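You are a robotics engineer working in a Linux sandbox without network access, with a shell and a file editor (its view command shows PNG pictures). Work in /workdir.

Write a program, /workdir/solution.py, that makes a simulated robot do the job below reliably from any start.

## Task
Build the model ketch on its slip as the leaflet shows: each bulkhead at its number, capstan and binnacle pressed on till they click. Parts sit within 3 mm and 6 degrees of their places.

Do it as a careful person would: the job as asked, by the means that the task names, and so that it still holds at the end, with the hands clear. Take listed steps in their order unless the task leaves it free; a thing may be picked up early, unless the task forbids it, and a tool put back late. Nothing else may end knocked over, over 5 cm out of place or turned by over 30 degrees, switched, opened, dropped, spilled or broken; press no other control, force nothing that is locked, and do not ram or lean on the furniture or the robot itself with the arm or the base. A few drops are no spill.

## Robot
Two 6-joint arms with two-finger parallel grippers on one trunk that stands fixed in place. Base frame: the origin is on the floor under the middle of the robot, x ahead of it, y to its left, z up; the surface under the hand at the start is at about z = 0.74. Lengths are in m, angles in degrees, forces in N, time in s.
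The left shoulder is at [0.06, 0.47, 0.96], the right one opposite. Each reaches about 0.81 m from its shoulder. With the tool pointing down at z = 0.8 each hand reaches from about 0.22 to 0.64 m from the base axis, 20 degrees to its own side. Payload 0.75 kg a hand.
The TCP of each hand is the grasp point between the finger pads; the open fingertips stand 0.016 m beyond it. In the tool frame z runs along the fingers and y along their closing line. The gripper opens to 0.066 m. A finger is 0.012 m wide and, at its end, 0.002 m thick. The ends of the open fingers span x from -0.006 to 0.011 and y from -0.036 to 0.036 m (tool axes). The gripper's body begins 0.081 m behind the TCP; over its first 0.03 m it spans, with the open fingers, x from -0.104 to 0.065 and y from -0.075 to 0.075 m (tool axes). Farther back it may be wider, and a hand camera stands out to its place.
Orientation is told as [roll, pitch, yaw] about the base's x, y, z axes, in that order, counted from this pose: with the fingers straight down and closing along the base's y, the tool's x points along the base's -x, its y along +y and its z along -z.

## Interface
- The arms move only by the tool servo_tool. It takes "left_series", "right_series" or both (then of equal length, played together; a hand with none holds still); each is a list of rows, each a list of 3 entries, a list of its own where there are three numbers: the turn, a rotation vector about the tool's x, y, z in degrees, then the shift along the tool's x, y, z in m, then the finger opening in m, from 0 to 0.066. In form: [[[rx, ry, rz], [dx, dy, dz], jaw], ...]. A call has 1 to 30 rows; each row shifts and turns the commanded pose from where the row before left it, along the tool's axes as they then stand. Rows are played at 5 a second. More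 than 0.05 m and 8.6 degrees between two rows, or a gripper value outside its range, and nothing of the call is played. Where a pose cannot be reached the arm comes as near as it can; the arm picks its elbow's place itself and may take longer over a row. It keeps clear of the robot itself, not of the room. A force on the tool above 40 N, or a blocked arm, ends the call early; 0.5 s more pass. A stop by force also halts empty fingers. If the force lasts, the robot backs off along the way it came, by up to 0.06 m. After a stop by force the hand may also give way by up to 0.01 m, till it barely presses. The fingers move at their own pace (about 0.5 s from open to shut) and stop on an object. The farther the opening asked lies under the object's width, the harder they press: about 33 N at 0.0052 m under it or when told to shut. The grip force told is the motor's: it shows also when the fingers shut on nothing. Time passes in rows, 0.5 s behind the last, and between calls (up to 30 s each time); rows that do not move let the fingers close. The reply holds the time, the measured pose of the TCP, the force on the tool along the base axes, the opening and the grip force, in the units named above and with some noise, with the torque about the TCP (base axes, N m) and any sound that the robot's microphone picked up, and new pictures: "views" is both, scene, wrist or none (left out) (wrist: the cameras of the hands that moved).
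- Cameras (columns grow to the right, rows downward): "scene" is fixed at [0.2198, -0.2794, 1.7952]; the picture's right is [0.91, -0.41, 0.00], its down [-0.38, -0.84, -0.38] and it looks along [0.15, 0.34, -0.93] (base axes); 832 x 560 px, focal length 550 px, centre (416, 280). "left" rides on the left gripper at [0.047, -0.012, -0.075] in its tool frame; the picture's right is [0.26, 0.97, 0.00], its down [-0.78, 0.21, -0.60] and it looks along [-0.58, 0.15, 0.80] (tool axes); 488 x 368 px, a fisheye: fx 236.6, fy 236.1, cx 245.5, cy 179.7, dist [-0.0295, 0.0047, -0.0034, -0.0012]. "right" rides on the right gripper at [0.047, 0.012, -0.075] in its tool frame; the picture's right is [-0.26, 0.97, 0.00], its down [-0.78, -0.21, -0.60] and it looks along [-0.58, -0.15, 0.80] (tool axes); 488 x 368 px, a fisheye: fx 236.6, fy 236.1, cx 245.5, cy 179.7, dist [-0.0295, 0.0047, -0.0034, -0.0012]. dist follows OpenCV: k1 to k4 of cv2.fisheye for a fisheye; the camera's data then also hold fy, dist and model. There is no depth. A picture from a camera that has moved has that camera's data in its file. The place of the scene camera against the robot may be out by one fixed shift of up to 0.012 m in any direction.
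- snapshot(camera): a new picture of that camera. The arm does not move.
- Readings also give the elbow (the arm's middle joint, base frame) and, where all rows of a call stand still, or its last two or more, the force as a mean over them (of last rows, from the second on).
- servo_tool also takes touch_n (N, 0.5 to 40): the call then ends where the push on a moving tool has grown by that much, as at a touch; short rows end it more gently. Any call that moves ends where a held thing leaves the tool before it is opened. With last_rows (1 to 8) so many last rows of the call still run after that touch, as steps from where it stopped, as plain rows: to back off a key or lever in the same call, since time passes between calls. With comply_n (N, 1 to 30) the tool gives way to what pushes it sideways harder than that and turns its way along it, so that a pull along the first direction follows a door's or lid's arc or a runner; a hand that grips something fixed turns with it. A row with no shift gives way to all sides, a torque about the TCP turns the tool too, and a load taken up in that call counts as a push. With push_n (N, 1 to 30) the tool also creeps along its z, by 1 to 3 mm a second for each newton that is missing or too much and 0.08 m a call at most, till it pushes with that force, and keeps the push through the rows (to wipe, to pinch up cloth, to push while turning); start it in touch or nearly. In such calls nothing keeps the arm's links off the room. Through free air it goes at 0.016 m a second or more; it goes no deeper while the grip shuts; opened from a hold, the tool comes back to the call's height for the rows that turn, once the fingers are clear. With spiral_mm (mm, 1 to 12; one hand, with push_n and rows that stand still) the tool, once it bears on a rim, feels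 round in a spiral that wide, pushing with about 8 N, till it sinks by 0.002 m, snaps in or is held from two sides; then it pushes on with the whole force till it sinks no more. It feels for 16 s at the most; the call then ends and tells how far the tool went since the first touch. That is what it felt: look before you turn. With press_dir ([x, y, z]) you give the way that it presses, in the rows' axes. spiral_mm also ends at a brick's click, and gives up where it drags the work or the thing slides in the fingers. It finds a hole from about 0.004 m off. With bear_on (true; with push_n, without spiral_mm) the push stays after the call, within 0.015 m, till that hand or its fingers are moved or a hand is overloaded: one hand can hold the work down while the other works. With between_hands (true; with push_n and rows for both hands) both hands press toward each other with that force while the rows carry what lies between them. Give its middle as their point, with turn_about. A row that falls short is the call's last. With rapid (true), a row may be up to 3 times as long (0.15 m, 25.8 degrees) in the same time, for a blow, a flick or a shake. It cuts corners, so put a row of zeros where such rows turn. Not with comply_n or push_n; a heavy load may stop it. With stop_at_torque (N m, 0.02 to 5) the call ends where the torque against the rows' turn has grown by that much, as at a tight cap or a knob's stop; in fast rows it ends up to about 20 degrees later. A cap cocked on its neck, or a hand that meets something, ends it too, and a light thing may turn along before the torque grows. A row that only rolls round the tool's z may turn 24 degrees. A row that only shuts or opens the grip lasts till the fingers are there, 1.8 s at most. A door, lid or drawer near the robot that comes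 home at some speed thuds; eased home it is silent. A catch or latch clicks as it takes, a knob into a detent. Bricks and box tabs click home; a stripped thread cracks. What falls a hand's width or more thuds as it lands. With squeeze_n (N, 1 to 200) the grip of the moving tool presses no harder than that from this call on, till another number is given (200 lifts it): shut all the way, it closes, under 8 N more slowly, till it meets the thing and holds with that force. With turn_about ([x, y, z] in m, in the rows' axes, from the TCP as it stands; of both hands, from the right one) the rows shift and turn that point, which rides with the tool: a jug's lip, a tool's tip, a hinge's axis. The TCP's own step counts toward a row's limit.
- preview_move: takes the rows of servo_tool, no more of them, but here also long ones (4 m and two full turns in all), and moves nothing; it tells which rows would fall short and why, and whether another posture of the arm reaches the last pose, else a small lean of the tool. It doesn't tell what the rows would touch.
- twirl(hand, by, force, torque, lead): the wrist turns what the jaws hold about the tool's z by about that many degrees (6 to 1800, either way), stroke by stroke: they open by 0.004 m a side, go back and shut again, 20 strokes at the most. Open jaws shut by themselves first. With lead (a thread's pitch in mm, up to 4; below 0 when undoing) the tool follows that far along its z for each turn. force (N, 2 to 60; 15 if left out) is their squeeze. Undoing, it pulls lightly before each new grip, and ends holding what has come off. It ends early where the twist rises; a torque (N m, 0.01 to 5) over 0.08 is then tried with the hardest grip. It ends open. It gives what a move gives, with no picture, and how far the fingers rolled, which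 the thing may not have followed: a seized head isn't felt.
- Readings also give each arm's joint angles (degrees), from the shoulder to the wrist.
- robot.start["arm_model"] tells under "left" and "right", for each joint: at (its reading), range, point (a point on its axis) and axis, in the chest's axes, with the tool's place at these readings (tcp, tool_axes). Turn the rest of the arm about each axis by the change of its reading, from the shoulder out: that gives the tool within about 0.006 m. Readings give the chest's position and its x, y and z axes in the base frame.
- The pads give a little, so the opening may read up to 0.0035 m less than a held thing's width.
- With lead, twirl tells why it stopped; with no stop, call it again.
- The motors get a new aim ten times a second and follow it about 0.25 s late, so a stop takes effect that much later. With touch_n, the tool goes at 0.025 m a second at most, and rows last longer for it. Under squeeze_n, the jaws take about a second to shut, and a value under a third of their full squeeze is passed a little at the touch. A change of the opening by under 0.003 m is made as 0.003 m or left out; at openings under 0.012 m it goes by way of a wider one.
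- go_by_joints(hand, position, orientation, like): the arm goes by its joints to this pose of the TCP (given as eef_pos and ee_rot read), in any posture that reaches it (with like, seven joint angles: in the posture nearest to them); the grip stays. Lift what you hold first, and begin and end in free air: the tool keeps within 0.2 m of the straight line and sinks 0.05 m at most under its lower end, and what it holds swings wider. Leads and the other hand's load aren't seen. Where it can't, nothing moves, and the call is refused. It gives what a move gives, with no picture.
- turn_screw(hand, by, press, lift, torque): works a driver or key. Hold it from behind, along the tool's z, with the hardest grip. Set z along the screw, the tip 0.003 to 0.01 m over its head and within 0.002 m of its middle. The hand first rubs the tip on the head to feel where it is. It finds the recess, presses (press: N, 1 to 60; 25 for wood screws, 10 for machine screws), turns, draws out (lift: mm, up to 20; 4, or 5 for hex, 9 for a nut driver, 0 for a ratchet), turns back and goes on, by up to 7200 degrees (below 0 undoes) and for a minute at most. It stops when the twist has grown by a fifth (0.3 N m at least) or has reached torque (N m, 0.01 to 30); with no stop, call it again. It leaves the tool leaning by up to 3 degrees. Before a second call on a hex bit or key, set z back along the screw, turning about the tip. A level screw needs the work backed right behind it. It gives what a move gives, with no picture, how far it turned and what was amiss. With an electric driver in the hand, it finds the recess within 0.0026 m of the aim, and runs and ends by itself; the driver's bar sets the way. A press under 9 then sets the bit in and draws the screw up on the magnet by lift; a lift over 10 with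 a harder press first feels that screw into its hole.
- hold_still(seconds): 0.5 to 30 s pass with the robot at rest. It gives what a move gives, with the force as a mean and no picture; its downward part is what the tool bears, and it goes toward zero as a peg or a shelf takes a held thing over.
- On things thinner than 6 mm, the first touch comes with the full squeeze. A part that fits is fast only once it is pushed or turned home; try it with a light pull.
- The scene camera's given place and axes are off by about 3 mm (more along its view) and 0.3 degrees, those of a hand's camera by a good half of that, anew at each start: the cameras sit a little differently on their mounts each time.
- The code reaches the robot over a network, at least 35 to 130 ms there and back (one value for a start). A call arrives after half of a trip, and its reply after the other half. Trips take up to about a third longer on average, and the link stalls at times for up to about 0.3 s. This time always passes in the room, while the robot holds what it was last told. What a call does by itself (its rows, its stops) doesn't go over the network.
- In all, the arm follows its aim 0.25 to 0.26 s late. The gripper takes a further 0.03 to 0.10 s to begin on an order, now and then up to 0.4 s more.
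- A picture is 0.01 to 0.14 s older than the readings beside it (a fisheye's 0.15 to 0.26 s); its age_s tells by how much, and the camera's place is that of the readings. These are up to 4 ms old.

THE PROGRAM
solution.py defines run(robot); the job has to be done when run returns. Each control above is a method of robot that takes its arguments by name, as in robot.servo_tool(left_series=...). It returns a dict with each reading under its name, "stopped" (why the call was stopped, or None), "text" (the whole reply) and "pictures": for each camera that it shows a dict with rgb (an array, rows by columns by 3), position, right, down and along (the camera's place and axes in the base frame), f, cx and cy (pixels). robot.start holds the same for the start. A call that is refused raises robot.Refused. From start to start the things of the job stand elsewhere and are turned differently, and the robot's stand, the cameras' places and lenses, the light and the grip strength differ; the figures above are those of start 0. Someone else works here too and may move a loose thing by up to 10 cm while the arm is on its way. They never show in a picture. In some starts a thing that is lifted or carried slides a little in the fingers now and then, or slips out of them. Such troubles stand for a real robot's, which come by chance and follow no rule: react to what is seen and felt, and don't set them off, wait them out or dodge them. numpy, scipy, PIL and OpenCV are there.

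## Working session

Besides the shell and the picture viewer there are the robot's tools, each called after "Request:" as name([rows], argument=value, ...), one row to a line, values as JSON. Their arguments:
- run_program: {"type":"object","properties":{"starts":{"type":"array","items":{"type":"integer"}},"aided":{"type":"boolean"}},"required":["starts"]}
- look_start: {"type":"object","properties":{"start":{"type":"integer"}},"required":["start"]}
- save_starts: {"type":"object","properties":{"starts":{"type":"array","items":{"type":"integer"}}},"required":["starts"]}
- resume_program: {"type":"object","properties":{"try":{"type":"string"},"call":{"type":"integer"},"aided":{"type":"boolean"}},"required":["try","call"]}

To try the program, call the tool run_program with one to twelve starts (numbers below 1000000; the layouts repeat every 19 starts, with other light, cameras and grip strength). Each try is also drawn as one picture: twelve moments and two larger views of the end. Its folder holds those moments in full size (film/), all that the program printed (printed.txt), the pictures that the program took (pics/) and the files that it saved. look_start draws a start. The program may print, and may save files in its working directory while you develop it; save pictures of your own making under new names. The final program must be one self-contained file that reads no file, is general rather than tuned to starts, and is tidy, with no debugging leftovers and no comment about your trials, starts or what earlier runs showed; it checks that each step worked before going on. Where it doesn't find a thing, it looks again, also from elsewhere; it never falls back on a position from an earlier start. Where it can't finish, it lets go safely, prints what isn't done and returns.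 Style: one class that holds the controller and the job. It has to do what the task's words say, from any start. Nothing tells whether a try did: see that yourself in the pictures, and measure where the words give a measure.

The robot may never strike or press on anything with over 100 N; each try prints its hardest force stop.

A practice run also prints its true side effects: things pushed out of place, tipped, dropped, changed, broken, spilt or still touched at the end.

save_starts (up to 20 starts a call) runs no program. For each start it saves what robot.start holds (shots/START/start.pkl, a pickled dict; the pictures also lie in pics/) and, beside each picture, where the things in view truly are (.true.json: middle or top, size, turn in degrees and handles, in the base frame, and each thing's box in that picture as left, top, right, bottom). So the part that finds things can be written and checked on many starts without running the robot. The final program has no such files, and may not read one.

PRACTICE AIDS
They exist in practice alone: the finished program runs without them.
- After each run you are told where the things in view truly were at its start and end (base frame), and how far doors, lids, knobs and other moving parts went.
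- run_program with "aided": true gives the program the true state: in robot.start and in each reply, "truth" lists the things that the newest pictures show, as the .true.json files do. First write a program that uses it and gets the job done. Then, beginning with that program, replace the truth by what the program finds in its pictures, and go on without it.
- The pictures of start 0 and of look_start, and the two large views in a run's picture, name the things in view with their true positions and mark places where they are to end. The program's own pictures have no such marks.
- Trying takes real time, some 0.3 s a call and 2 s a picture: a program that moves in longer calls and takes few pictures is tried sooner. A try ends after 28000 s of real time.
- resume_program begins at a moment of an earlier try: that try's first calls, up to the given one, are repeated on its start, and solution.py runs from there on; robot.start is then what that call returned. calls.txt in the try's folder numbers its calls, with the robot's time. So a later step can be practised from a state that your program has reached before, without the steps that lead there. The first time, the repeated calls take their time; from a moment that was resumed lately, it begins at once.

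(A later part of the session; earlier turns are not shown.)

```bash
cd /workdir && cat src/job.py dev/harness.py dev/m2.py dev/m3.py dev/t1.py dev/use.sh dev/mk.sh
```

```text
    # ------------------------------------------------------------ taking and releasing

    def take(self, arm, thing, turned, k):
        """Grip a thing that stands still."""
        thing.local = thing.local @ thing.turns[turned]
        grip, width = thing.grasps.poses[0, k], thing.grasps.widths[k]
        arm.jaw = WIDEST
        self.travel(arm, shifted(self.place(thing) @ grip, Z * 0.05))
        self.confirm(arm, thing)
        goal = self.place(thing) @ grip
        arm.jaw = min(width + 0.014, WIDEST)
        self.glide(arm, shifted(goal, Z * 0.04), shifted(goal, Z * 0.016), pace=0.008)
        if not self.lower(arm, arm, goal, 0, 7 * MM, 4 * MM, 0.7) and self.height(arm, goal) > 2.5 * MM:
            thing.lost = True
            raise RuntimeError(f'the fingers landed on something by the {thing.name}')
        self.ease(arm)
        self.set_jaw(arm, 0.0)
        if not -4.5 * MM < arm.width - width < 2.5 * MM:
            thing.lost = True
            raise RuntimeError(f'the fingers missed the {thing.name}')

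    def confirm(self, arm, thing):
        """Look whether a thing is still where it was."""
        root = thing if thing.parent is None else thing.parent
        self.loosen(root, (1.5 * MM, 1.5 * MM, 0), (0, 0, 0.7 * DEG))
        seen = self.observe(self.snap(arm.camera), *[self.board] * (thing.parent is None), thing)
        if not seen[thing.name]:
            (thing if seen[root.name] else root).lost = True
            raise RuntimeError(f'the {thing.name} is not where it was')

    def lift(self, arm, part):
        self.hang(part, arm, 1.2 * MM, 1.5 * DEG)
        arm.held, here = part, self.place(arm)
        self.glide(arm, *[shifted(here, Z * height) for height in (0.004, 0.01, 0.018, 0.028, 0.07)], pace=0.014)

    def let_go(self, arm, parent):
        self.ease(arm)
        part, arm.held = arm.held, None
        self.hang(part, parent, 2 * MM, 3 * DEG)
        self.withdraw(arm)

    def withdraw(self, arm):
        """Open the fingers and draw them back the freest way."""
        if arm.jaw == 0:
            self.set_jaw(arm, min(arm.width + 0.014, WIDEST))
        here, obstacles = self.place(arm), self.obstacles()
        ways = [unit(Z * share - here[:3, 2] * (1 - share)) for share in (0.5, 0, 1)]
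        way = max(ways, key=lambda way: sum(clearance(hand_bodies(shifted(here, way * s), arm.width), obstacles, 0.012)
                                            for s in (0.008, 0.016, 0.03, 0.05)))
        self.glide(arm, *[shifted(here, way * s) for s in (0.006, 0.016, 0.05)], pace=0.014)

    def put_down(self, arm, part, goal):
        self.travel(arm, shifted(self.tool_for(arm, part, goal), Z * 0.04))
        self.glide(arm, shifted(self.tool_for(arm, part, goal), Z * 0.012))
        self.lower(arm, part, goal, -8 * MM, 6 * MM)
        self.let_go(arm, None)
        part.lost = True

    def drag(self, base, goal):
        """Slide a base over the bench."""
        arm, turned, k = self.plan_drag(base, goal)
        self.take(arm, base, turned, k)
        grip = inverse(self.place(base)) @ self.place(arm)
        try:
            self.glide(arm, goal @ grip, pace=0.008)
        finally:
            moved = self.place(arm) @ inverse(grip)
            self.put(base, None, flat_pose(*moved[:2, 3], TABLE, yaw_of(moved)), (6 * MM, 6 * MM, 0.4 * MM),
                     (0.1 * DEG, 0.1 * DEG, 4 * DEG))
        self.withdraw(arm)
        self.set_jaw(arm, WIDEST)
        self.confirm(arm, base)

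    # ------------------------------------------------------------ fitting a part

    def watch(self, arm, part, tool):
        """Have the other hand's camera look at a held part and at its seat."""
        point = self.seat(part)[:3, 3] + Z * (part.entry + 0.015)
        helper = self.other(arm)
        helper.jaw = WIDEST
        avoid = hand_bodies(shifted(tool, Z * part.entry / 2), WIDEST)
        self.travel(helper, self.viewpoint(helper, point, [self.things[part.host], part], part.sights, avoid=avoid, along=tool[:3, 1]))
        part.sights = [self.sight(helper.camera, point)]

    def inspect(self, arm, part, *cameras):
        """Measure a held part, which may have slid in the fingers, against its seat."""
        self.loosen(self.slip, (MM, MM, 0), (0, 0, 0.5 * DEG))
        views = [self.snap(camera) for camera in cameras]
        seen = [self.observe(view, self.things[part.host])['slip'] for view in views]
        if not any(seen):
            self.slip.lost = True
            raise RuntimeError('the slip is not where it was')
        for shift, angle in ((1.2 * MM, 2.5 * DEG), (6 * MM, 12 * DEG)):
            self.loosen(part, (shift, 0.2 * MM, shift), (0.4 * DEG, angle, 0.4 * DEG), Z * 0.01)
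            if self.measure(views[0], part).good:
                return [self.measure(view, part) for view in views[1:]]
        raise RuntimeError(f'the {part.name} does not show in the hand')

    def fit(self, arm, part, turned):
        """Put a held part into its seat and release it."""
        helper = self.other(arm)
        tool = self.tool_for(arm, part, self.seat(part) @ turned)
        self.travel(arm, shifted(tool, Z * (part.entry + 0.036)))
        self.watch(arm, part, tool)
        for attempt in range(4):
            self.inspect(arm, part, helper.camera, *[arm.camera] * (attempt != 1))
            goal = self.seat(part) @ turned
            error = difference(self.place(part), goal)
            if attempt and np.linalg.norm(error[:2]) < 1.1 * MM and np.linalg.norm(error[3:]) < 1.5 * DEG and error[2] < part.entry + 7 * MM:
                if self.lower(arm, part, goal, part.entry - 5 * MM, 7 * MM, 2.5 * MM):
                    break
                self.glide(arm, shifted(self.place(arm), Z * 0.01))
            elif self.plan_fit(arm, part) is None:
                return
            else:
                self.close_in(arm, part, goal, part.entry + 3.5 * MM)
        else:
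            raise RuntimeError(f'the {part.name} did not go in')
        self.lower(arm, part, goal, 6 * MM, 10 * MM, 0.012, 0)
        self.push_home(arm, part, part, goal)
        self.let_go(arm, self.things[part.host])
        self.check_seat(part, turned, helper.camera, arm.camera)

    def push_home(self, arm, part, node, goal):
        """Push the node down to the goal; a part that has to click is pushed until it does."""
        clicks = self.clicks
        while self.lag(arm) < (0.034 if part.clicks else 0.009) and self.clicks == clicks and self.height(node, goal) > -6 * MM:
            self.step_down(arm, node, goal, 4 * MM, 0)
        part.clicked = self.clicks > clicks

    def check_seat(self, part, turned, *cameras):
        """Measure a released part; it may have sunk home or stayed as it was."""
        host, released = self.things[part.host], part.local
        self.loosen(self.slip, (MM, MM, 0), (0, 0, 0.5 * DEG))
        views = [self.snap(camera) for camera in cameras]
        for view in views:
            self.observe(view, host)
        rise = max(released[2, 3] - part.seat[2, 3], 0) / 2
        for local, shift, angle in ((shifted(part.seat @ turned, Z * rise), (0.6 * MM, 0.6 * MM, rise + 1.5 * MM), DEG), (released, 5 * MM, 8 * DEG)):
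            self.put(part, host, local, shift, angle)
            if any([self.measure(view, part).good for view in views]):
                return
        part.lost = True

    def misfit(self, part):
        """The step from a part's seat to the part."""
        steps = [difference(self.place(part), self.seat(part) @ turned) for turned in part.turns]
        step = min(steps, key=lambda step: np.linalg.norm(step[3:]))
        return step * (1, 1, 1, 1, 1, len(part.turns) <= 2)

    def seated(self, part):
        step = self.misfit(part)
        return np.linalg.norm(step[:3]) < 2.2 * MM and np.linalg.norm(step[3:]) < 4 * DEG and part.clicked >= part.clicks

    # ------------------------------------------------------------ the job

    def make_room(self, part):
        """Draw the rack and the slip within reach for a part and for those that follow it."""
        ahead = self.parts[next(k for k, other in enumerate(self.parts) if other is part):]
        if part.parent is self.rack and not np.isfinite(self.best_turns(self.pick_options(part))).any():
            stand = self.plan_stand(self.rack, [self.pick_needs(other) for other in ahead if other.parent is self.rack])
            if stand is not None:
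                self.drag(self.rack, stand)
        group = [other for other in ahead if other.name[:4] == 'bulk' or part.name[:4] != 'bulk']
        stand = self.plan_stand(self.slip, [self.seat_needs(other) for other in group if not other.lost])
        if stand is not None:
            self.drag(self.slip, stand)

    def fetch(self, part):
        """Take a part, if possible in a way that lets it be fitted."""
        if len(part.turns) > 2 and abs(self.place(part)[2, 2]) < 0.95:
            axes = self.place(part)
            part.local = part.local @ flat_pose(0, 0, 0, np.arctan2(axes[2, 1], axes[2, 0]))
        plan, cost = self.plan_carry(part)
        if cost > 3 or part.name in ('bulkhead 1', 'deck'):
            self.make_room(part)
            plan, cost = self.plan_carry(part)
        if cost > 4.5:
            here = self.pick_options(part)
            index, _ = cheapest(here.reach + 0.2 * part.grasps.costs, here.tightness)
            if index and self.plan_relay(here.arms[index[0]], part, part.grasps.poses[0, index[2]], part.grasps.widths[index[2]]) is not None:
                plan = here.arms[index[0]], *index[1:]
        if plan is None:
            raise RuntimeError(f'no way to take the {part.name}')
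        self.take(plan[0], part, *plan[1:])
        self.lift(plan[0], part)

    def advance(self, part):
        """Do the next thing that brings a part to its seat."""
        lost = [thing for thing in (self.slip, self.rack, part) if thing.lost]
        arm = next((arm for arm in self.arms.values() if arm.held is part), None)
        if lost:
            self.find(lost[0])
        elif arm is None:
            self.fetch(part)
        elif (turned := self.plan_fit(arm, part)) is not None:
            self.fit(arm, part, turned)
        elif (goal := self.plan_relay(arm, part, inverse(part.local), arm.width)) is not None:
            self.put_down(arm, part, goal)
        else:
            raise RuntimeError(f'the {part.name} cannot be fitted as it is held')

    def recover(self):
        """After a step that failed: note what was dropped, and bring empty hands clear."""
        for arm in self.arms.values():
            if arm.held and arm.width < 2 * MM:
                self.hang(arm.held, None, 0.05, 30 * DEG)
                arm.held.known, arm.held.lost, arm.held = False, True, None
            self.ease(arm)
            if not arm.held and clearance(self.bodies(arm), self.obstacles(), 0.015) < 0.015:
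                self.withdraw(arm)

    def mount(self, part):
        """Bring a part to its seat, whatever goes wrong on the way; tells whether it is there."""
        for _ in range(14):
            try:
                self.advance(part)
            except (RuntimeError, self.robot.Refused) as trouble:
                print(f'{part.name}: {trouble}')
                self.recover()
            if not part.lost and not hasattr(part.parent, 'shoulder') and self.seated(part):
                return True
        return False


import pickle, time, traceback
np.set_printoptions(precision=2, suppress=True, linewidth=200)
WID={50:1,80:2,98:3,106:4,102:5,90:6,70:7}
def tkey(t):
    n=t['name']
    if n=='bulkhead': return 'bulkhead %d'%WID[round(t['size'][1]*1000)]
    return {'keel building slip':'slip','ship deck':'deck','ship cabin':'cabin','bulkhead board':'rack','ship fittings board':'board','ketch leaflet':'leaflet'}.get(n,n)
class Spy:
    def __init__(s,robot): s.r=robot; s.start=robot.start; s.Refused=robot.Refused; s.n=0; s.T={}; s.eat(robot.start); s.dev=None
    def eat(s,rep):
        for t in rep.get('truth',None) or []: s.T[tkey(t)]=t
    def __getattr__(s,name):
        f=getattr(s.r,name)
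        def call(**kw):
            rep=f(**kw); s.n+=1; s.eat(rep)
            extra=[l for l in rep['text'].split('\n') if l and not l.startswith(('left_','right_','chest','time_s')) and 'joints allow' not in l] if name!='snapshot' else []
            if extra or rep.get('stopped'): s.dev.note('REPLY',name,rep.get('stopped'),extra)
            return rep
        return call
class Dev(KetchBuilder):
    def __init__(s,robot):
        s.f=open('log.txt','w'); s.g=open('steps.txt','w'); s.shots=[]; s.t0=time.time(); spy=Spy(robot); spy.dev=s
        if RESUME:
            s.robot=spy; spy.n,st=pickle.load(open(RESUME,'rb')); vars(s).update(st)
            for n,k in make_kit().items(): vars(s.things[n]).update(k)
        else: super().__init__(spy)
    def note(s,*a,file=None):
        print('[%d]'%s.robot.n,*['%.2f'%x if isinstance(x,float) else x for x in a],file=file or s.f,flush=True)
        if not file: s.note(*a,file=s.g)
    def snap(s,camera):
        v=super().snap(camera); v.n=s.robot.n; v.fits={}
        v.truth=dict(s.robot.T); s.shots.append(dict(n=v.n,cam=camera.name,view=v)); return v
    def measure(s,view,thing,*a,**k):
        before=s.place(thing)
        fit=super().measure(view,thing,*a,**k); d=difference(fit.pose,before)
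        s.note('   see',view.camera.name,thing.name,'%.2f/%d'%(fit.share,fit.count),'ok' if fit.good else 'BAD','%.1fmm %.1fdeg'%(np.linalg.norm(d[:3])/MM,np.linalg.norm(d[3:])/DEG),file=s.g)
        if hasattr(view,'fits'):
            view.fits[thing.name]=(fit.pose,fit.share,fit.count); view.poses={t.name:s.place(t) for t in s.known()}
            view.hands={n:(a.width,s.place(a),a.held and a.held.name) for n,a in s.arms.items()}; view.pose=s.place(view.camera)
        return fit
    def step_down(s,arm,node,goal,step,*a,**k):
        super().step_down(arm,node,goal,step,*a,**k); d=difference(s.place(node),goal)
        s.note('      step',d[:3]/MM,d[3:]/DEG,'lag %.1f'%(s.lag(arm)/MM),'F',s.reply[arm.name+'_wrist_force'],'w %.1f'%(arm.width/MM),file=s.g)
    def mount(s,part):
        s.checkpoint(part.name); ok=super().mount(part)
        m=s.misfit(part); s.note('MOUNTED' if ok else 'FAILED',part.name,m[:3]/MM,m[3:]/DEG,'sim %.0f cpu %.0f'%(s.reply['time_s'],time.process_time())); return ok
    def advance(s,part):
        try: super().advance(part)
        except Exception as e: s.note('TROUBLE',repr(e)); raise
    def checkpoint(s,tag):
        st={k:v for k,v in vars(s).items() if k not in('robot','f','g','shots','t0')}; st['reply']={k:v for k,v in s.reply.items() if k!='pictures'}
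        pickle.dump((s.robot.n,st),open('cp_%s.pkl'%tag.replace(' ',''),'wb')); s.note('== checkpoint',tag)
    def save(s):
        out=[]
        for x in s.shots:
            v=x['view']; out.append({k:getattr(v,k) for k in vars(v) if k not in('smooth','screens','camera','maps','tones','free')}|dict(cam=x['cam']))
        pickle.dump(out,open('shots.pkl','wb')); pickle.dump(s.robot.T,open('truth.pkl','wb')); s.note('calls',s.robot.n,'pictures',len(out),'sim %.0f'%s.reply['time_s'],'real %.0f'%(time.time()-s.t0),'cpu %.0f'%time.process_time())
    def from_truth(s):
        for a in s.arms.values(): s.rest(a)
        v=s.snap(s.scene); T=s.robot.T
        flat=((2*MM,2*MM,.3*MM),(.1*DEG,.1*DEG,1*DEG))
        fp=lambda t,z,dy=0: flat_pose(*t['centre'][:2],z,(t['yaw']+dy)*DEG)
        s.put(s.slip,None,fp(T['slip'],TABLE),*flat); s.put(s.rack,None,fp(T['bulkhead 5'],TABLE),*flat)
        s.put(s.board,None,fp(T['deck'],TABLE)@pose((.002,-.048,0)),*flat)
        for k,n in enumerate([3,6,1,5,7,2,4]): s.put(s.things['bulkhead %d'%n],s.rack,pose((RACK_PLACES[k]*MM,0,MAT*MM)),(.3*MM,1*MM,.2*MM),(.3*DEG,.5*DEG,.3*DEG))
        s.put(s.things['deck'],None,fp(T['deck'],.748)@pose((.003,0,0)),*flat)
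        for n in('short mast','tall mast','cabin','dinghy','capstan','binnacle'):
            t=T[n]; P=fp(t,t['foot_top_z'][0])
            if n=='binnacle' and t['tilt']>60: P=pose(t['centre'],turn(X*90*DEG))@pose((0,0,-.016))
            s.put(s.things[n],None,P,(1.5*MM,1.5*MM,.5*MM),(.5*DEG,.5*DEG,2*DEG))
        s.put(s.bench,None,flat_pose(*(s.place(s.board)[:2,3]+(.187,.333)),TABLE,0),(.02,.02,.3*MM),(.05*DEG,.05*DEG,1*DEG))
        for b in(s.slip,s.rack,s.board,s.bench): s.measure(v,b,.3)
def brief(x):
    if isinstance(x,Record): return getattr(x,'name','rec')
    if isinstance(x,np.ndarray): return '(%.3f %.3f %.3f y%.0f t%.0f)'%(*x[:3,3],yaw_of(x)/DEG,np.arccos(min(abs(x[2,2]),1))/DEG) if x.shape==(4,4) else 'arr'
    if isinstance(x,(tuple,list)): return '['+' '.join(map(brief,x[:4]))+']' if not(x and isinstance(x[0],list)) else 'list'
    return '%.2f'%x if isinstance(x,float) else str(x)
def traced(name,short):
    def f(s,*a,**k):
        t=time.process_time(); n=s.robot.n
        if not name.startswith('plan'): s.note(name,*map(brief,a),file=None if short else s.g)
        r=getattr(KetchBuilder,name)(s,*a,**k)
        if name.startswith('plan'): s.note(name,*map(brief,a),'->',brief(r),'%.1fs'%(time.process_time()-t),file=None if short else s.g)
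        return r
    if hasattr(KetchBuilder,name): setattr(Dev,name,f)
for n in('plan_carry','plan_stand','plan_relay','drag','put_down','find','press','hand_over','push_back'): traced(n,True)
for n in('take','fit','close_in','inspect','push_home','let_go','check_seat','withdraw','travel','plan_fit','recover'): traced(n,False)
RESUME=None
def run(robot):
    d=Dev(robot)
    try: main(d)
    except Exception: d.note(traceback.format_exc())
    d.save(); print('\n'*3000)
def calibrate(d,todo):
    for arm,things in todo:
        sights=[]
        for k in range(2):
            p=np.mean([d.middle(t) for t in things[:3]],0); d.travel(arm,d.viewpoint(arm,p,things,sights,ranges=(.18,.25))); sights.append(d.sight(arm.camera,p)); d.observe(d.snap(arm.camera),*things[::-1])
        d.note(arm.name,arm.errors[0]/DEG)
def main(d):
    L=d.arms['left']; R=d.arms['right']; t=d.things
    if not RESUME:
        d.from_truth()
        calibrate(d,((L,[d.slip]),(R,[d.slip]),(R,[t['capstan'],t['binnacle'],t['dinghy'],t['cabin'],t['short mast'],t['tall mast'],t['deck'],d.board])))
    d.find=lambda thing: 1/0
    for p in d.parts[7:]:
        if not d.mount(p): break
    for a in (L,R): d.rest(a)
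def views(d,arm,thing,extra=(),ranges=(.18,.25)):
    sights=[]
    for k in range(2):
        p=d.middle(thing); d.travel(arm,d.viewpoint(arm,p,[thing],sights,ranges=ranges)); sights.append(d.sight(arm.camera,p))
        v=d.snap(arm.camera); v.target=thing.name; d.observe(v,*extra)
def main(d):
    L=d.arms['left']; R=d.arms['right']; t=d.things
    d.from_truth()
    views(d,R,d.slip,[d.slip])
    for n in('cabin','dinghy','capstan','binnacle'): views(d,R,t[n],[d.board],(.13,.18))
    views(d,L,d.rack,[d.rack])
import sys; sys.path[:0]=['/workdir/dev']
from tools import *
from truth import truth
class R: Refused=KeyError
for n in map(int,sys.argv[1:]):
    R.start=pickle.load(open(f'/workdir/shots/{n}/start.pkl','rb')); K=KetchBuilder(R); T=truth(n); t=time.time()
    v=K.take_view(K.scene,R.start['pictures']['scene']); K.set_screens(v); out=[]
    for name,tn,off in(('slip','slip',(0,0)),('board','deck',(.002,-.048)),('rack','bulkhead 5',(0,0)),('deck','deck',(.003,0))):
        f=K.find_base(v,K.things[name]); G=flat_pose(*T[tn]['centre'][:2],0,T[tn]['yaw']*DEG)@pose((*off,0)); d=difference(f.pose,G)
        out.append('%s%s %.2f/%.2f %.0fmm %.0fd'%('' if K.things[name].known else '!',name[:4],f.share,f.score,np.linalg.norm(d[:2])/MM,abs(wrap(d[5]*(2 if name=='rack' else 1)))/DEG))
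    K.put(K.bench,None,flat_pose(*(K.place(K.board)[:2,3]+(.187,.333)),TABLE,0),(.02,.02,.3*MM),(.05*DEG,.05*DEG,1*DEG)); K.measure(v,K.bench)
    t1=time.time()-t
    for name in('cabin','dinghy','capstan','binnacle'):
        F=K.likely_poses(v,K.things[name]); e=[np.linalg.norm(apply(P,K.things[name].solid.centre)[:2]-T[name]['centre'][:2]) if name in T else 1 for s,P in F]
        k=next((i for i,x in enumerate(e) if x<.02),None)
        out.append('%s #%s %.2f/%.2f'%(name[:4],k,F[k][0] if k is not None else 0,max([s for (s,_),x in zip(F,e) if x>.02]+[0])))
    print(n,' | '.join(out),'%.0f+%.0fs'%(t1,time.time()-t-t1),flush=True)
cd /workdir; sh dev/mk.sh; cat dev/lib.py dev/harness.py dev/$1.py > solution.py; python3 -m pyflakes solution.py 2>/dev/null | head; python3 -c "import ast;ast.parse(open('solution.py').read())"
cd /workdir; cat src/geo.py src/fit.py src/arm.py src/kit.py $( [ -f src/seek.py ] && echo src/seek.py ) src/world.py src/move.py $( [ -f src/find.py ] && echo src/find.py ) src/plan.py src/job.py > dev/lib.py
```

```bash
cd /workdir && cat dev/tools.py dev/truth.py && sed -i '/d.find=lambda/d' dev/m2.py && sh dev/use.sh m2 && ls start0/pics v | head -80
```

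```text
import sys,pickle,json,time
sys.path[:0]=['/workdir/src','/workdir/dev']
from lib import *
from mont import mont
from lg import shots
np.set_printoptions(precision=3,suppress=True,linewidth=170)
def rectify(view,T,u,v,level,axes=(X,Y,Z),res=5,grid=10):
    """T: object pose in camera frame; u,v ranges in mm; v runs upward"""
    uu,vv=np.meshgrid(np.arange(u[0],u[1],1/res),np.arange(v[1],v[0],-1/res))
    P=(uu[...,None]*axes[0]+vv[...,None]*axes[1]+level*axes[2])*MM
    px=project(view,apply(T,P)).astype(np.float32)
    im=cv2.remap(view.rgb[:,:,::-1],px,None,cv2.INTER_CUBIC)
    return im
def gridify(im,u,v,res,grid=10):
    im=np.ascontiguousarray(im.astype(np.uint8));o=im.copy()
    for a in range(int(np.ceil(u[0]/grid))*grid,int(u[1]),grid):
        x=int(round((a-u[0])*res));cv2.line(o,(x,0),(x,im.shape[0]),(255,255,0),1)
    for a in range(int(np.ceil(v[0]/grid))*grid,int(v[1]),grid):
        y=int(round((v[1]-a)*res));cv2.line(o,(0,y),(im.shape[1],y),(255,255,0),1)
    im=cv2.addWeighted(im,.7,o,.3,0)
    for a in range(int(np.ceil(u[0]/grid))*grid,int(u[1]),grid):
        cv2.putText(im,str(a),(int((a-u[0])*res)+1,12),0,.38,(255,0,255),1,cv2.LINE_AA)
    for a in range(int(np.ceil(v[0]/grid))*grid,int(v[1]),grid):
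        cv2.putText(im,str(a),(1,int((v[1]-a)*res)-1),0,.38,(255,0,255),1,cv2.LINE_AA)
    return im
def overlay(view,items,scale=2,crop=None,spacing=3.0):
    im=cv2.resize(view.rgb[:,:,::-1],None,fx=scale,fy=scale,interpolation=cv2.INTER_CUBIC)
    for k,(sh,T) in enumerate(items):
        e=edge_points(view,sh,T,[o for j,o in enumerate(items) if j!=k],spacing=spacing,apart=0)
        for p in e.pixels:
            cv2.circle(im,tuple(((p+.5)*scale*16-8).astype(int)),16,[(0,255,0),(255,0,255),(255,255,0),(0,0,255)][k%4],-1,cv2.LINE_AA,4)
    if crop is not None:
        x0,y0,x1,y1=[int(c*scale) for c in crop]; im=im[max(y0,0):y1,max(x0,0):x1]
    return im
def bundle(make,par,obs,free,iters=4,reach=2,verbose=True,spacing=3.0,fixpose=False):
    """obs: list of Record(view,pose[,others]); make(par)->shape; per-view free pose; shared shape parameters"""
    for it in range(iters):
        sh=make(par);alt=[make({**par,k:par[k]+0.02}) for k in free]
        H=np.eye(len(free))/3.0**2;g=np.zeros(len(free));back=[];res=[]
        for o in obs:
            v=o.view;T=o.pose
            e=edge_points(v,sh,T,getattr(o,'others',()),spacing,apart=min(3.0,1.1*spacing))
            if len(e.points)<8: back.append(None);continue
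            off,w=find_edges(v,e.pixels,e.normal,reach);w=w/(1+(off/(0.25*reach))**2)**2
            seen=apply(T,e.points);Jp=edge_rows(v,T,e.points,e.normal);G=Jp[:,:3]
            pt=lambda s:s.a[e.edge]+e.share[:,None]*(s.b-s.a)[e.edge]
            Js=np.stack([np.sum(((pt(a)-e.points)@T[:3,:3].T)*G,1)/0.02 for a in alt],1) if free else np.zeros((len(w),0))
            A=Jp.T@(Jp*w[:,None])+np.diag([1e4]*3+[1e2]*3)*(1e9 if fixpose else 1);B=Jp.T@(Js*w[:,None]);b=Jp.T@(w*off)
            if hasattr(o,'prior'): W=np.diag(.5**2/o.sigma**2);A=A+W;b=b+W@difference(o.prior,T)
            Ai=np.linalg.inv(A);H+=Js.T@(Js*w[:,None])-B.T@Ai@B;g+=Js.T@(w*off)-B.T@Ai@b;back.append((Ai,B,b));res.append(off[w>0.1])
        d=np.linalg.solve(H,g)
        for k,x in zip(free,d): par[k]+=x
        for o,bk in zip(obs,back):
            if bk: o.pose=nudged(o.pose,bk[0]@(bk[2]-bk[1]@d))
    res=np.concatenate(res)
    if verbose: print('rms %.3f n %d'%(res.std(),len(res)),' '.join('%s=%.2f(%.2f)'%(k,par[k],s*.3) for k,s in zip(free,np.sqrt(np.diag(np.linalg.inv(H))))))
    return par
# finger mask from the per-pixel maximum over many pictures
def still_mask(S):
    m=np.percentile(np.array([s['pic']['rgb'].max(2) for s in S]),85,axis=0)<105
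    return m
from kin import rpy,fk,ik,qread
def finger_screen(w):
    ps=[]
    for s in(-1,1):
        for pts in ([(x,y,h) for h,xs,ys in((-21,(-4,8),(-1,3)),(0,(-12,11),(0,11)),(30,(-26,17),(2,27)),(48,(-31,19),(3,31))) for x in xs for y in ys],
                    [(x,y,h) for h,xs in((29,(10,18)),(38,(10,28)),(50,(10,28)),(58,(10,23))) for x in xs for y in(3,31)],
                    [(x,y,h) for x in(-28,23) for y in(4,32) for h in(46,80)]):
            ps.append(screen([(x,s*(y+w/2/MM),-h) for x,y,h in pts]))
    ps.append(screen([(x,y,-h) for x in(-38,25) for y in(-76,76) for h in(69,100)]))
    return join(*ps)
def hand_view(s):
    v=make_view(s['pic']);h=s['cam'];r=s['rep']
    v.tool=inverse(v.pose)@pose(r[h+'_eef_pos'],rpy(*r[h+'_ee_rot']));v.w=r[h+'_width']
    v.screens=[(finger_screen(v.w),v.tool)]
    return v
def show_mask(v):
    px=np.stack(np.meshgrid(np.arange(488),np.arange(368)),-1).reshape(-1,2)
    sh,T=v.screens[0];B=inverse(T)
    m=hidden(sh,B[:3,3],apply(B,pixel_rays(v,px)*.5)).reshape(368,488)
    im=v.rgb[:,:,::-1].copy();im[m&(cv2.erode(m.astype(np.uint8),np.ones((3,3)))==0)]=(0,255,0);return im
CAL={('005_start7','left'):([1.94,-0.824,0.262,-4.808,0.376,2.711],[0.92,0.256,1.525,0.176,0.021,0.124])}
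def calibrated(run,s):
    v=hand_view(s);h=s['cam'];d=pickle.load(open(f'/workdir/runs/{run}/log.pkl','rb'))[0][1];am=d['arm_model'][h]
    M=inverse(pose(np.array(am['tcp'])+[0,0,.96],np.array(am['tool_axes'])))@make_view(d['pictures'][h]).told
    t=v.told@inverse(M);v.q=ik(h,t[:3,3],t[:3,:3]);v.M=M
    if (run,h) in CAL:
        o,m=map(np.array,CAL[run,h]);v.pose=pose(*fk(h,v.q+o*DEG))@nudged(M,np.r_[m[:3]*MM,m[3:]*DEG])
    return v
class Replay:
    def __init__(s,run): s.start=pickle.load(open(f'/workdir/runs/{run}/log.pkl','rb'))[0][1]
def replay_view(K,s):
    K.read(s['rep']);cam=K.scene if s['cam']=='scene' else K.arms[s['cam']].camera
    v=K.take_view(cam,s['pic']);K.set_screens(v);return v
KIT=None
def load(run,start='*'):
    import glob
    global KIT
    KIT=KIT or make_kit()
    out=[]
    for s in pickle.load(open(glob.glob(f'/workdir/runs/{run:03d}_start{start}')[0]+'/shots.pkl','rb')):
        v=Record(**s); v.smooth=cv2.GaussianBlur(v.rgb.astype(np.float32),(0,0),.6)
        v.maps={}
        if run<=15 and hasattr(v,'poses'): v.poses={k:v.pose@T for k,T in v.poses.items()}; v.hands={k:(w,v.pose@T,h) for k,(w,T,h) in v.hands.items()}
        v.screens=[(hand_screen(round(w,3),n==v.cam),T) for n,(w,T,_) in getattr(v,'hands',{}).items()]; out.append(v)
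    return out
def show(v,names,size=200,scale=3,dots=True,centre=None):
    items=[(KIT[n]['shape'],v.poses[n]) for n in names if n in v.poses]
    n=centre or names[0]; c=project(v,apply(v.poses[n],KIT[n]['solid'].centre)); h,w=v.rgb.shape[:2]
    x0=int(np.clip(c[0]-size/2,0,w-size)); y0=int(np.clip(c[1]-size/2,0,h-size))
    im=overlay(v,items if dots else [],scale,(x0,y0,x0+size,y0+size)).copy(); cv2.putText(im,f'{v.n} {v.cam}',(4,14),0,.5,(0,255,255),1,cv2.LINE_AA); return im
def grid(ims,cols,path):
    h=max(i.shape[0] for i in ims); w=max(i.shape[1] for i in ims); rows=-(-len(ims)//cols); o=np.zeros((rows*h,cols*w,3),np.uint8)
    for k,i in enumerate(ims): o[k//cols*h:k//cols*h+i.shape[0],k%cols*w:k%cols*w+i.shape[1]]=i
    cv2.imwrite(path,o)
import json,glob
W={50:1,80:2,98:3,106:4,102:5,90:6,70:7}
def key(t):
    n=t['name']
    if n=='bulkhead': return 'bulkhead %d'%W[round(t['size'][1]*1000)]
    return {'keel building slip':'slip','ship deck':'deck','ship cabin':'cabin','bulkhead board':'rack','ship fittings board':'board','ketch leaflet':'leaflet'}.get(n,n)
def truth(n):
    T={}
    for m in [k for k in (n,n%19,n%19+19,n%19+38,n%19+57)][::-1]:
        for f in glob.glob(f'/workdir/shots/{m}/pics/*.true.json'):
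            d=json.load(open(f)); d=d if isinstance(d,list) else d.get('things',d)
            for t in d: T[key(t)]=t
    return T
start0/pics:
000_left.json
000_left.png
000_right.json
000_right.png
000_scene.json
000_scene.png

v:
a.png
b.png
c.png
list.txt
m0.png
m1.png
m2.png
m3.png
m4.png
```

View /workdir/start0/pics/000_scene.png

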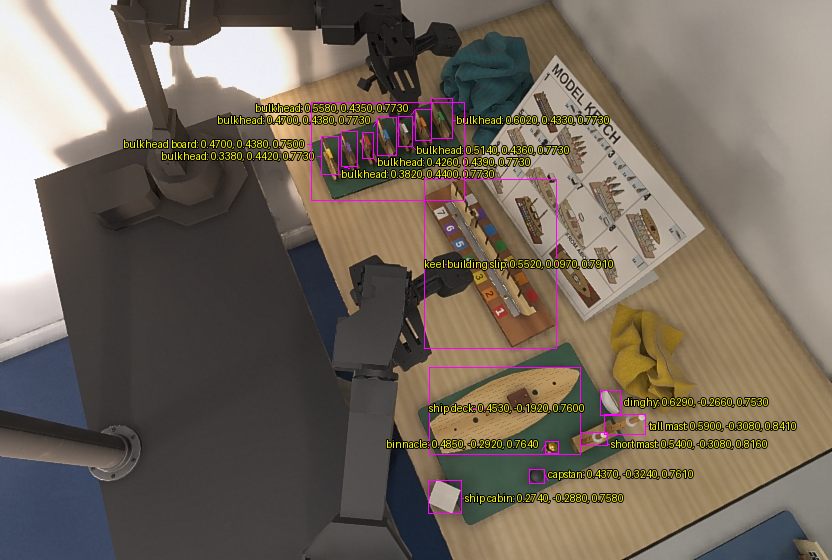

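Request:
run_program(starts=[0,7], aided=true)

```text
start 0: the program ran to its end; ended at 340 s after 215 calls; force stops 0; side effects: ship capstan is still touched; picture: runs/017_start0/film.png
truly, at the start (base frame, m): keel building slip middle [0.552, 0.097, 0.791], turned -87.0 degrees; bulkhead middle [0.426, 0.439, 0.773], turned -2.0 degrees; bulkhead middle [0.558, 0.435, 0.773], turned -2.0 degrees; bulkhead middle [0.338, 0.442, 0.773], turned -2.0 degrees; bulkhead middle [0.602, 0.433, 0.773], turned -2.0 degrees; bulkhead middle [0.47, 0.438, 0.773], turned -2.0 degrees; bulkhead middle [0.382, 0.44, 0.773], turned -2.0 degrees; bulkhead middle [0.514, 0.436, 0.773], turned -2.0 degrees; ship deck middle [0.453, -0.192, 0.76], turned 0.0 degrees; ship cabin middle [0.274, -0.288, 0.758], turned -47.0 degrees; dinghy middle [0.629, -0.266, 0.753], turned -90.0 degrees; short mast middle [0.54, -0.308, 0.816], turned -90.0 degrees; tall mast middle [0.59, -0.308, 0.841], turned -90.0 degrees; capstan middle [0.437, -0.324, 0.761], turned -90.0 degrees; binnacle middle [0.485, -0.292, 0.764], turned -90.0 degrees; bulkhead board middle [0.47, 0.438, 0.75], turned -92.0 degrees
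truly, at the end (base frame, m): keel building slip middle [0.373, 0.054, 0.814], turned -42.0 degrees; bulkhead middle [0.426, 0.439, 0.773], turned -2.0 degrees; bulkhead middle [0.558, 0.435, 0.773], turned -2.0 degrees; bulkhead middle [0.338, 0.442, 0.773], turned -2.0 degrees; bulkhead middle [0.602, 0.433, 0.773], turned -2.0 degrees; bulkhead middle [0.47, 0.438, 0.773], turned -2.0 degrees; bulkhead middle [0.382, 0.44, 0.773], turned -2.0 degrees; bulkhead middle [0.514, 0.436, 0.773], turned -2.0 degrees; ship deck middle [0.367, 0.06, 0.86], turned -42.0 degrees; ship cabin middle [0.274, -0.288, 0.758], turned -47.0 degrees; dinghy middle [0.629, -0.266, 0.753], turned -90.0 degrees; short mast middle [0.54, -0.308, 0.816], turned -90.0 degrees; tall mast middle [0.59, -0.308, 0.841], turned -90.0 degrees; capstan middle [0.439, -0.004, 0.877], turned 38.0 degrees; binnacle middle [0.485, -0.292, 0.764], turned -90.0 degrees; ship fittings board middle [0.455, -0.24, 0.755], turned -90.0 degrees

start 7: the program ran to its end; ended at 367 s after 241 calls; force stops 0; side effects: ship capstan is still touched; picture: runs/017_start7/film.png
truly, at the start (base frame, m): keel building slip middle [0.418, 0.085, 0.791], turned -89.0 degrees; bulkhead middle [0.375, 0.441, 0.773], turned 4.0 degrees; bulkhead middle [0.507, 0.45, 0.773], turned 4.0 degrees; bulkhead middle [0.287, 0.434, 0.773], turned 4.0 degrees; bulkhead middle [0.551, 0.453, 0.773], turned 4.0 degrees; bulkhead middle [0.419, 0.444, 0.773], turned 4.0 degrees; bulkhead middle [0.331, 0.437, 0.773], turned 4.0 degrees; bulkhead middle [0.463, 0.447, 0.773], turned 4.0 degrees; ship deck middle [0.408, -0.215, 0.76], turned -3.0 degrees; ship cabin middle [0.248, -0.35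, 0.761], turned 36.0 degrees; dinghy middle [0.354, -0.297, 0.756], turned -179.0 degrees; short mast middle [0.488, -0.336, 0.816], turned -93.0 degrees; tall mast middle [0.538, -0.339, 0.841], turned -93.0 degrees; capstan middle [0.402, -0.297, 0.761], turned -93.0 degrees; binnacle middle [0.453, -0.331, 0.757], turned -89.0 degrees; ship fittings board middle [0.407, -0.263, 0.755], turned -93.0 degrees
truly, at the end (base frame, m): keel building slip middle [0.305, 0.076, 0.817], turned -78.0 degrees; bulkhead middle [0.375, 0.441, 0.773], turned 4.0 degrees; bulkhead middle [0.287, 0.434, 0.773], turned 4.0 degrees; bulkhead middle [0.551, 0.453, 0.773], turned 4.0 degrees; bulkhead middle [0.419, 0.444, 0.773], turned 4.0 degrees; bulkhead middle [0.331, 0.437, 0.773], turned 4.0 degrees; bulkhead middle [0.463, 0.447, 0.773], turned 4.0 degrees; ship deck middle [0.303, 0.085, 0.863], turned -78.0 degrees; ship cabin middle [0.248, -0.35, 0.761], turned 36.0 degrees; dinghy middle [0.354, -0.297, 0.756], turned -179.0 degrees; short mast middle [0.488, -0.336, 0.816], turned -93.0 degrees; tall mast middle [0.538, -0.339, 0.841], turned -93.0 degrees; capstan middle [0.323, -0.009, 0.882], turned 87.0 degrees; binnacle middle [0.45, -0.331, 0.757], turned -178.0 degrees; ketch leaflet middle [0.664, 0.102, 0.873], turned -87.0 degrees; ship fittings board middle [0.407, -0.263, 0.755], turned -93.0 degrees
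```

```bash
cd /workdir && cat runs/017_start0/log.txt | cut -c1-220 | head -70; echo; cat runs/017_start7/log.txt | cut -c1-220 | head -50
```

```text
[9] left [-0.35 -0.22  0.49  1.86  0.2   2.37]
[13] right [-0.1  -0.66  0.8   1.74 -2.21 -4.65]
[18] right [-0.47 -0.83  1.25  2.18 -1.97 -4.8 ]
[18] == checkpoint deck
[18] plan_carry deck -> [None inf] 0.0s
[18] plan_stand slip list -> (0.372 0.057 0.740 y-42 t0) 1.3s
[18] drag slip (0.372 0.057 0.740 y-42 t0)
[32] plan_carry deck -> [[right 0 43] 1.78] 0.1s
[84] plan_carry deck -> [[left 0 1] 0.89] 0.2s
[84] plan_stand slip list -> None 0.5s
[84] plan_carry deck -> [[left 0 1] 0.89] 0.2s
[130] TROUBLE RuntimeError('the deck did not go in')
[158] MOUNTED deck [0.1  0.22 0.1 ] [-0.19  0.26  0.19] sim 247 cpu 28
[158] == checkpoint capstan
[158] plan_carry capstan -> [[right 8 6] 1.45] 1.6s
[192] REPLY servo_tool None ['heard: snap']
[202] plan_carry capstan -> [[left 11 15] 1.52] 2.0s
[215] TROUBLE RuntimeError('the slip is not where it was')
[215] TROUBLE AttributeError("'Dev' object has no attribute 'find'")
[215] Traceback (most recent call last):
  File "solution.py", line 1803, in run
    try: main(d)
         ~~~~^^^
  File "solution.py", line 1818, in main
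    if not d.mount(p): break
           ~~~~~~~^^^
  File "solution.py", line 1757, in mount
    s.checkpoint(part.name); ok=super().mount(part)
                                ~~~~~~~~~~~~~^^^^^^
  File "solution.py", line 1704, in mount
    self.advance(part)
    ~~~~~~~~~~~~^^^^^^
  File "solution.py", line 1760, in advance
    try: super().advance(part)
         ~~~~~~~~~~~~~~~^^^^^^
  File "solution.py", line 1680, in advance
    self.find(lost[0])
    ^^^^^^^^^
AttributeError: 'Dev' object has no attribute 'find'

[215] calls 215 pictures 37 sim 340 real 400 cpu 36

[9] left [ 1.79 -0.47  0.23 -4.64  0.26  3.21]
[15] right [ 0.74  0.16  0.22 -2.38 -0.75 -1.81]
[20] right [ 0.78  0.16  0.09 -2.32 -0.59 -1.71]
[20] == checkpoint deck
[20] plan_carry deck -> [[right 0 9] 2.02] 0.1s
[20] plan_stand slip list -> (0.298 0.084 0.740 y-74 t0) 1.1s
[20] drag slip (0.298 0.084 0.740 y-74 t0)
[34] plan_carry deck -> [[right 0 5] 1.18] 0.1s
[78] TROUBLE RuntimeError('the deck did not go in')
[112] TROUBLE RuntimeError('the deck did not go in')
[153] MOUNTED deck [-0.09  0.05  0.57] [ 0.09 -0.08 -0.01] sim 243 cpu 24
[153] == checkpoint capstan
[153] plan_carry capstan -> [[right 8 15] 0.79] 1.6s
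[186] TROUBLE RuntimeError('the capstan does not show in the hand')
[218] REPLY servo_tool None ['heard: snap']
[227] plan_carry capstan -> [[right 1 21] 1.21] 4.0s
[241] TROUBLE RuntimeError('the slip is not where it was')
[241] TROUBLE AttributeError("'Dev' object has no attribute 'find'")
[241] Traceback (most recent call last):
  File "solution.py", line 1803, in run
    try: main(d)
         ~~~~^^^
  File "solution.py", line 1818, in main
    if not d.mount(p): break
           ~~~~~~~^^^
  File "solution.py", line 1757, in mount
    s.checkpoint(part.name); ok=super().mount(part)
                                ~~~~~~~~~~~~~^^^^^^
  File "solution.py", line 1704, in mount
    self.advance(part)
    ~~~~~~~~~~~~^^^^^^
  File "solution.py", line 1760, in advance
    try: super().advance(part)
         ~~~~~~~~~~~~~~~^^^^^^
  File "solution.py", line 1680, in advance
    self.find(lost[0])
    ^^^^^^^^^
AttributeError: 'Dev' object has no attribute 'find'

[241] calls 241 pictures 49 sim 367 real 466 cpu 38
```

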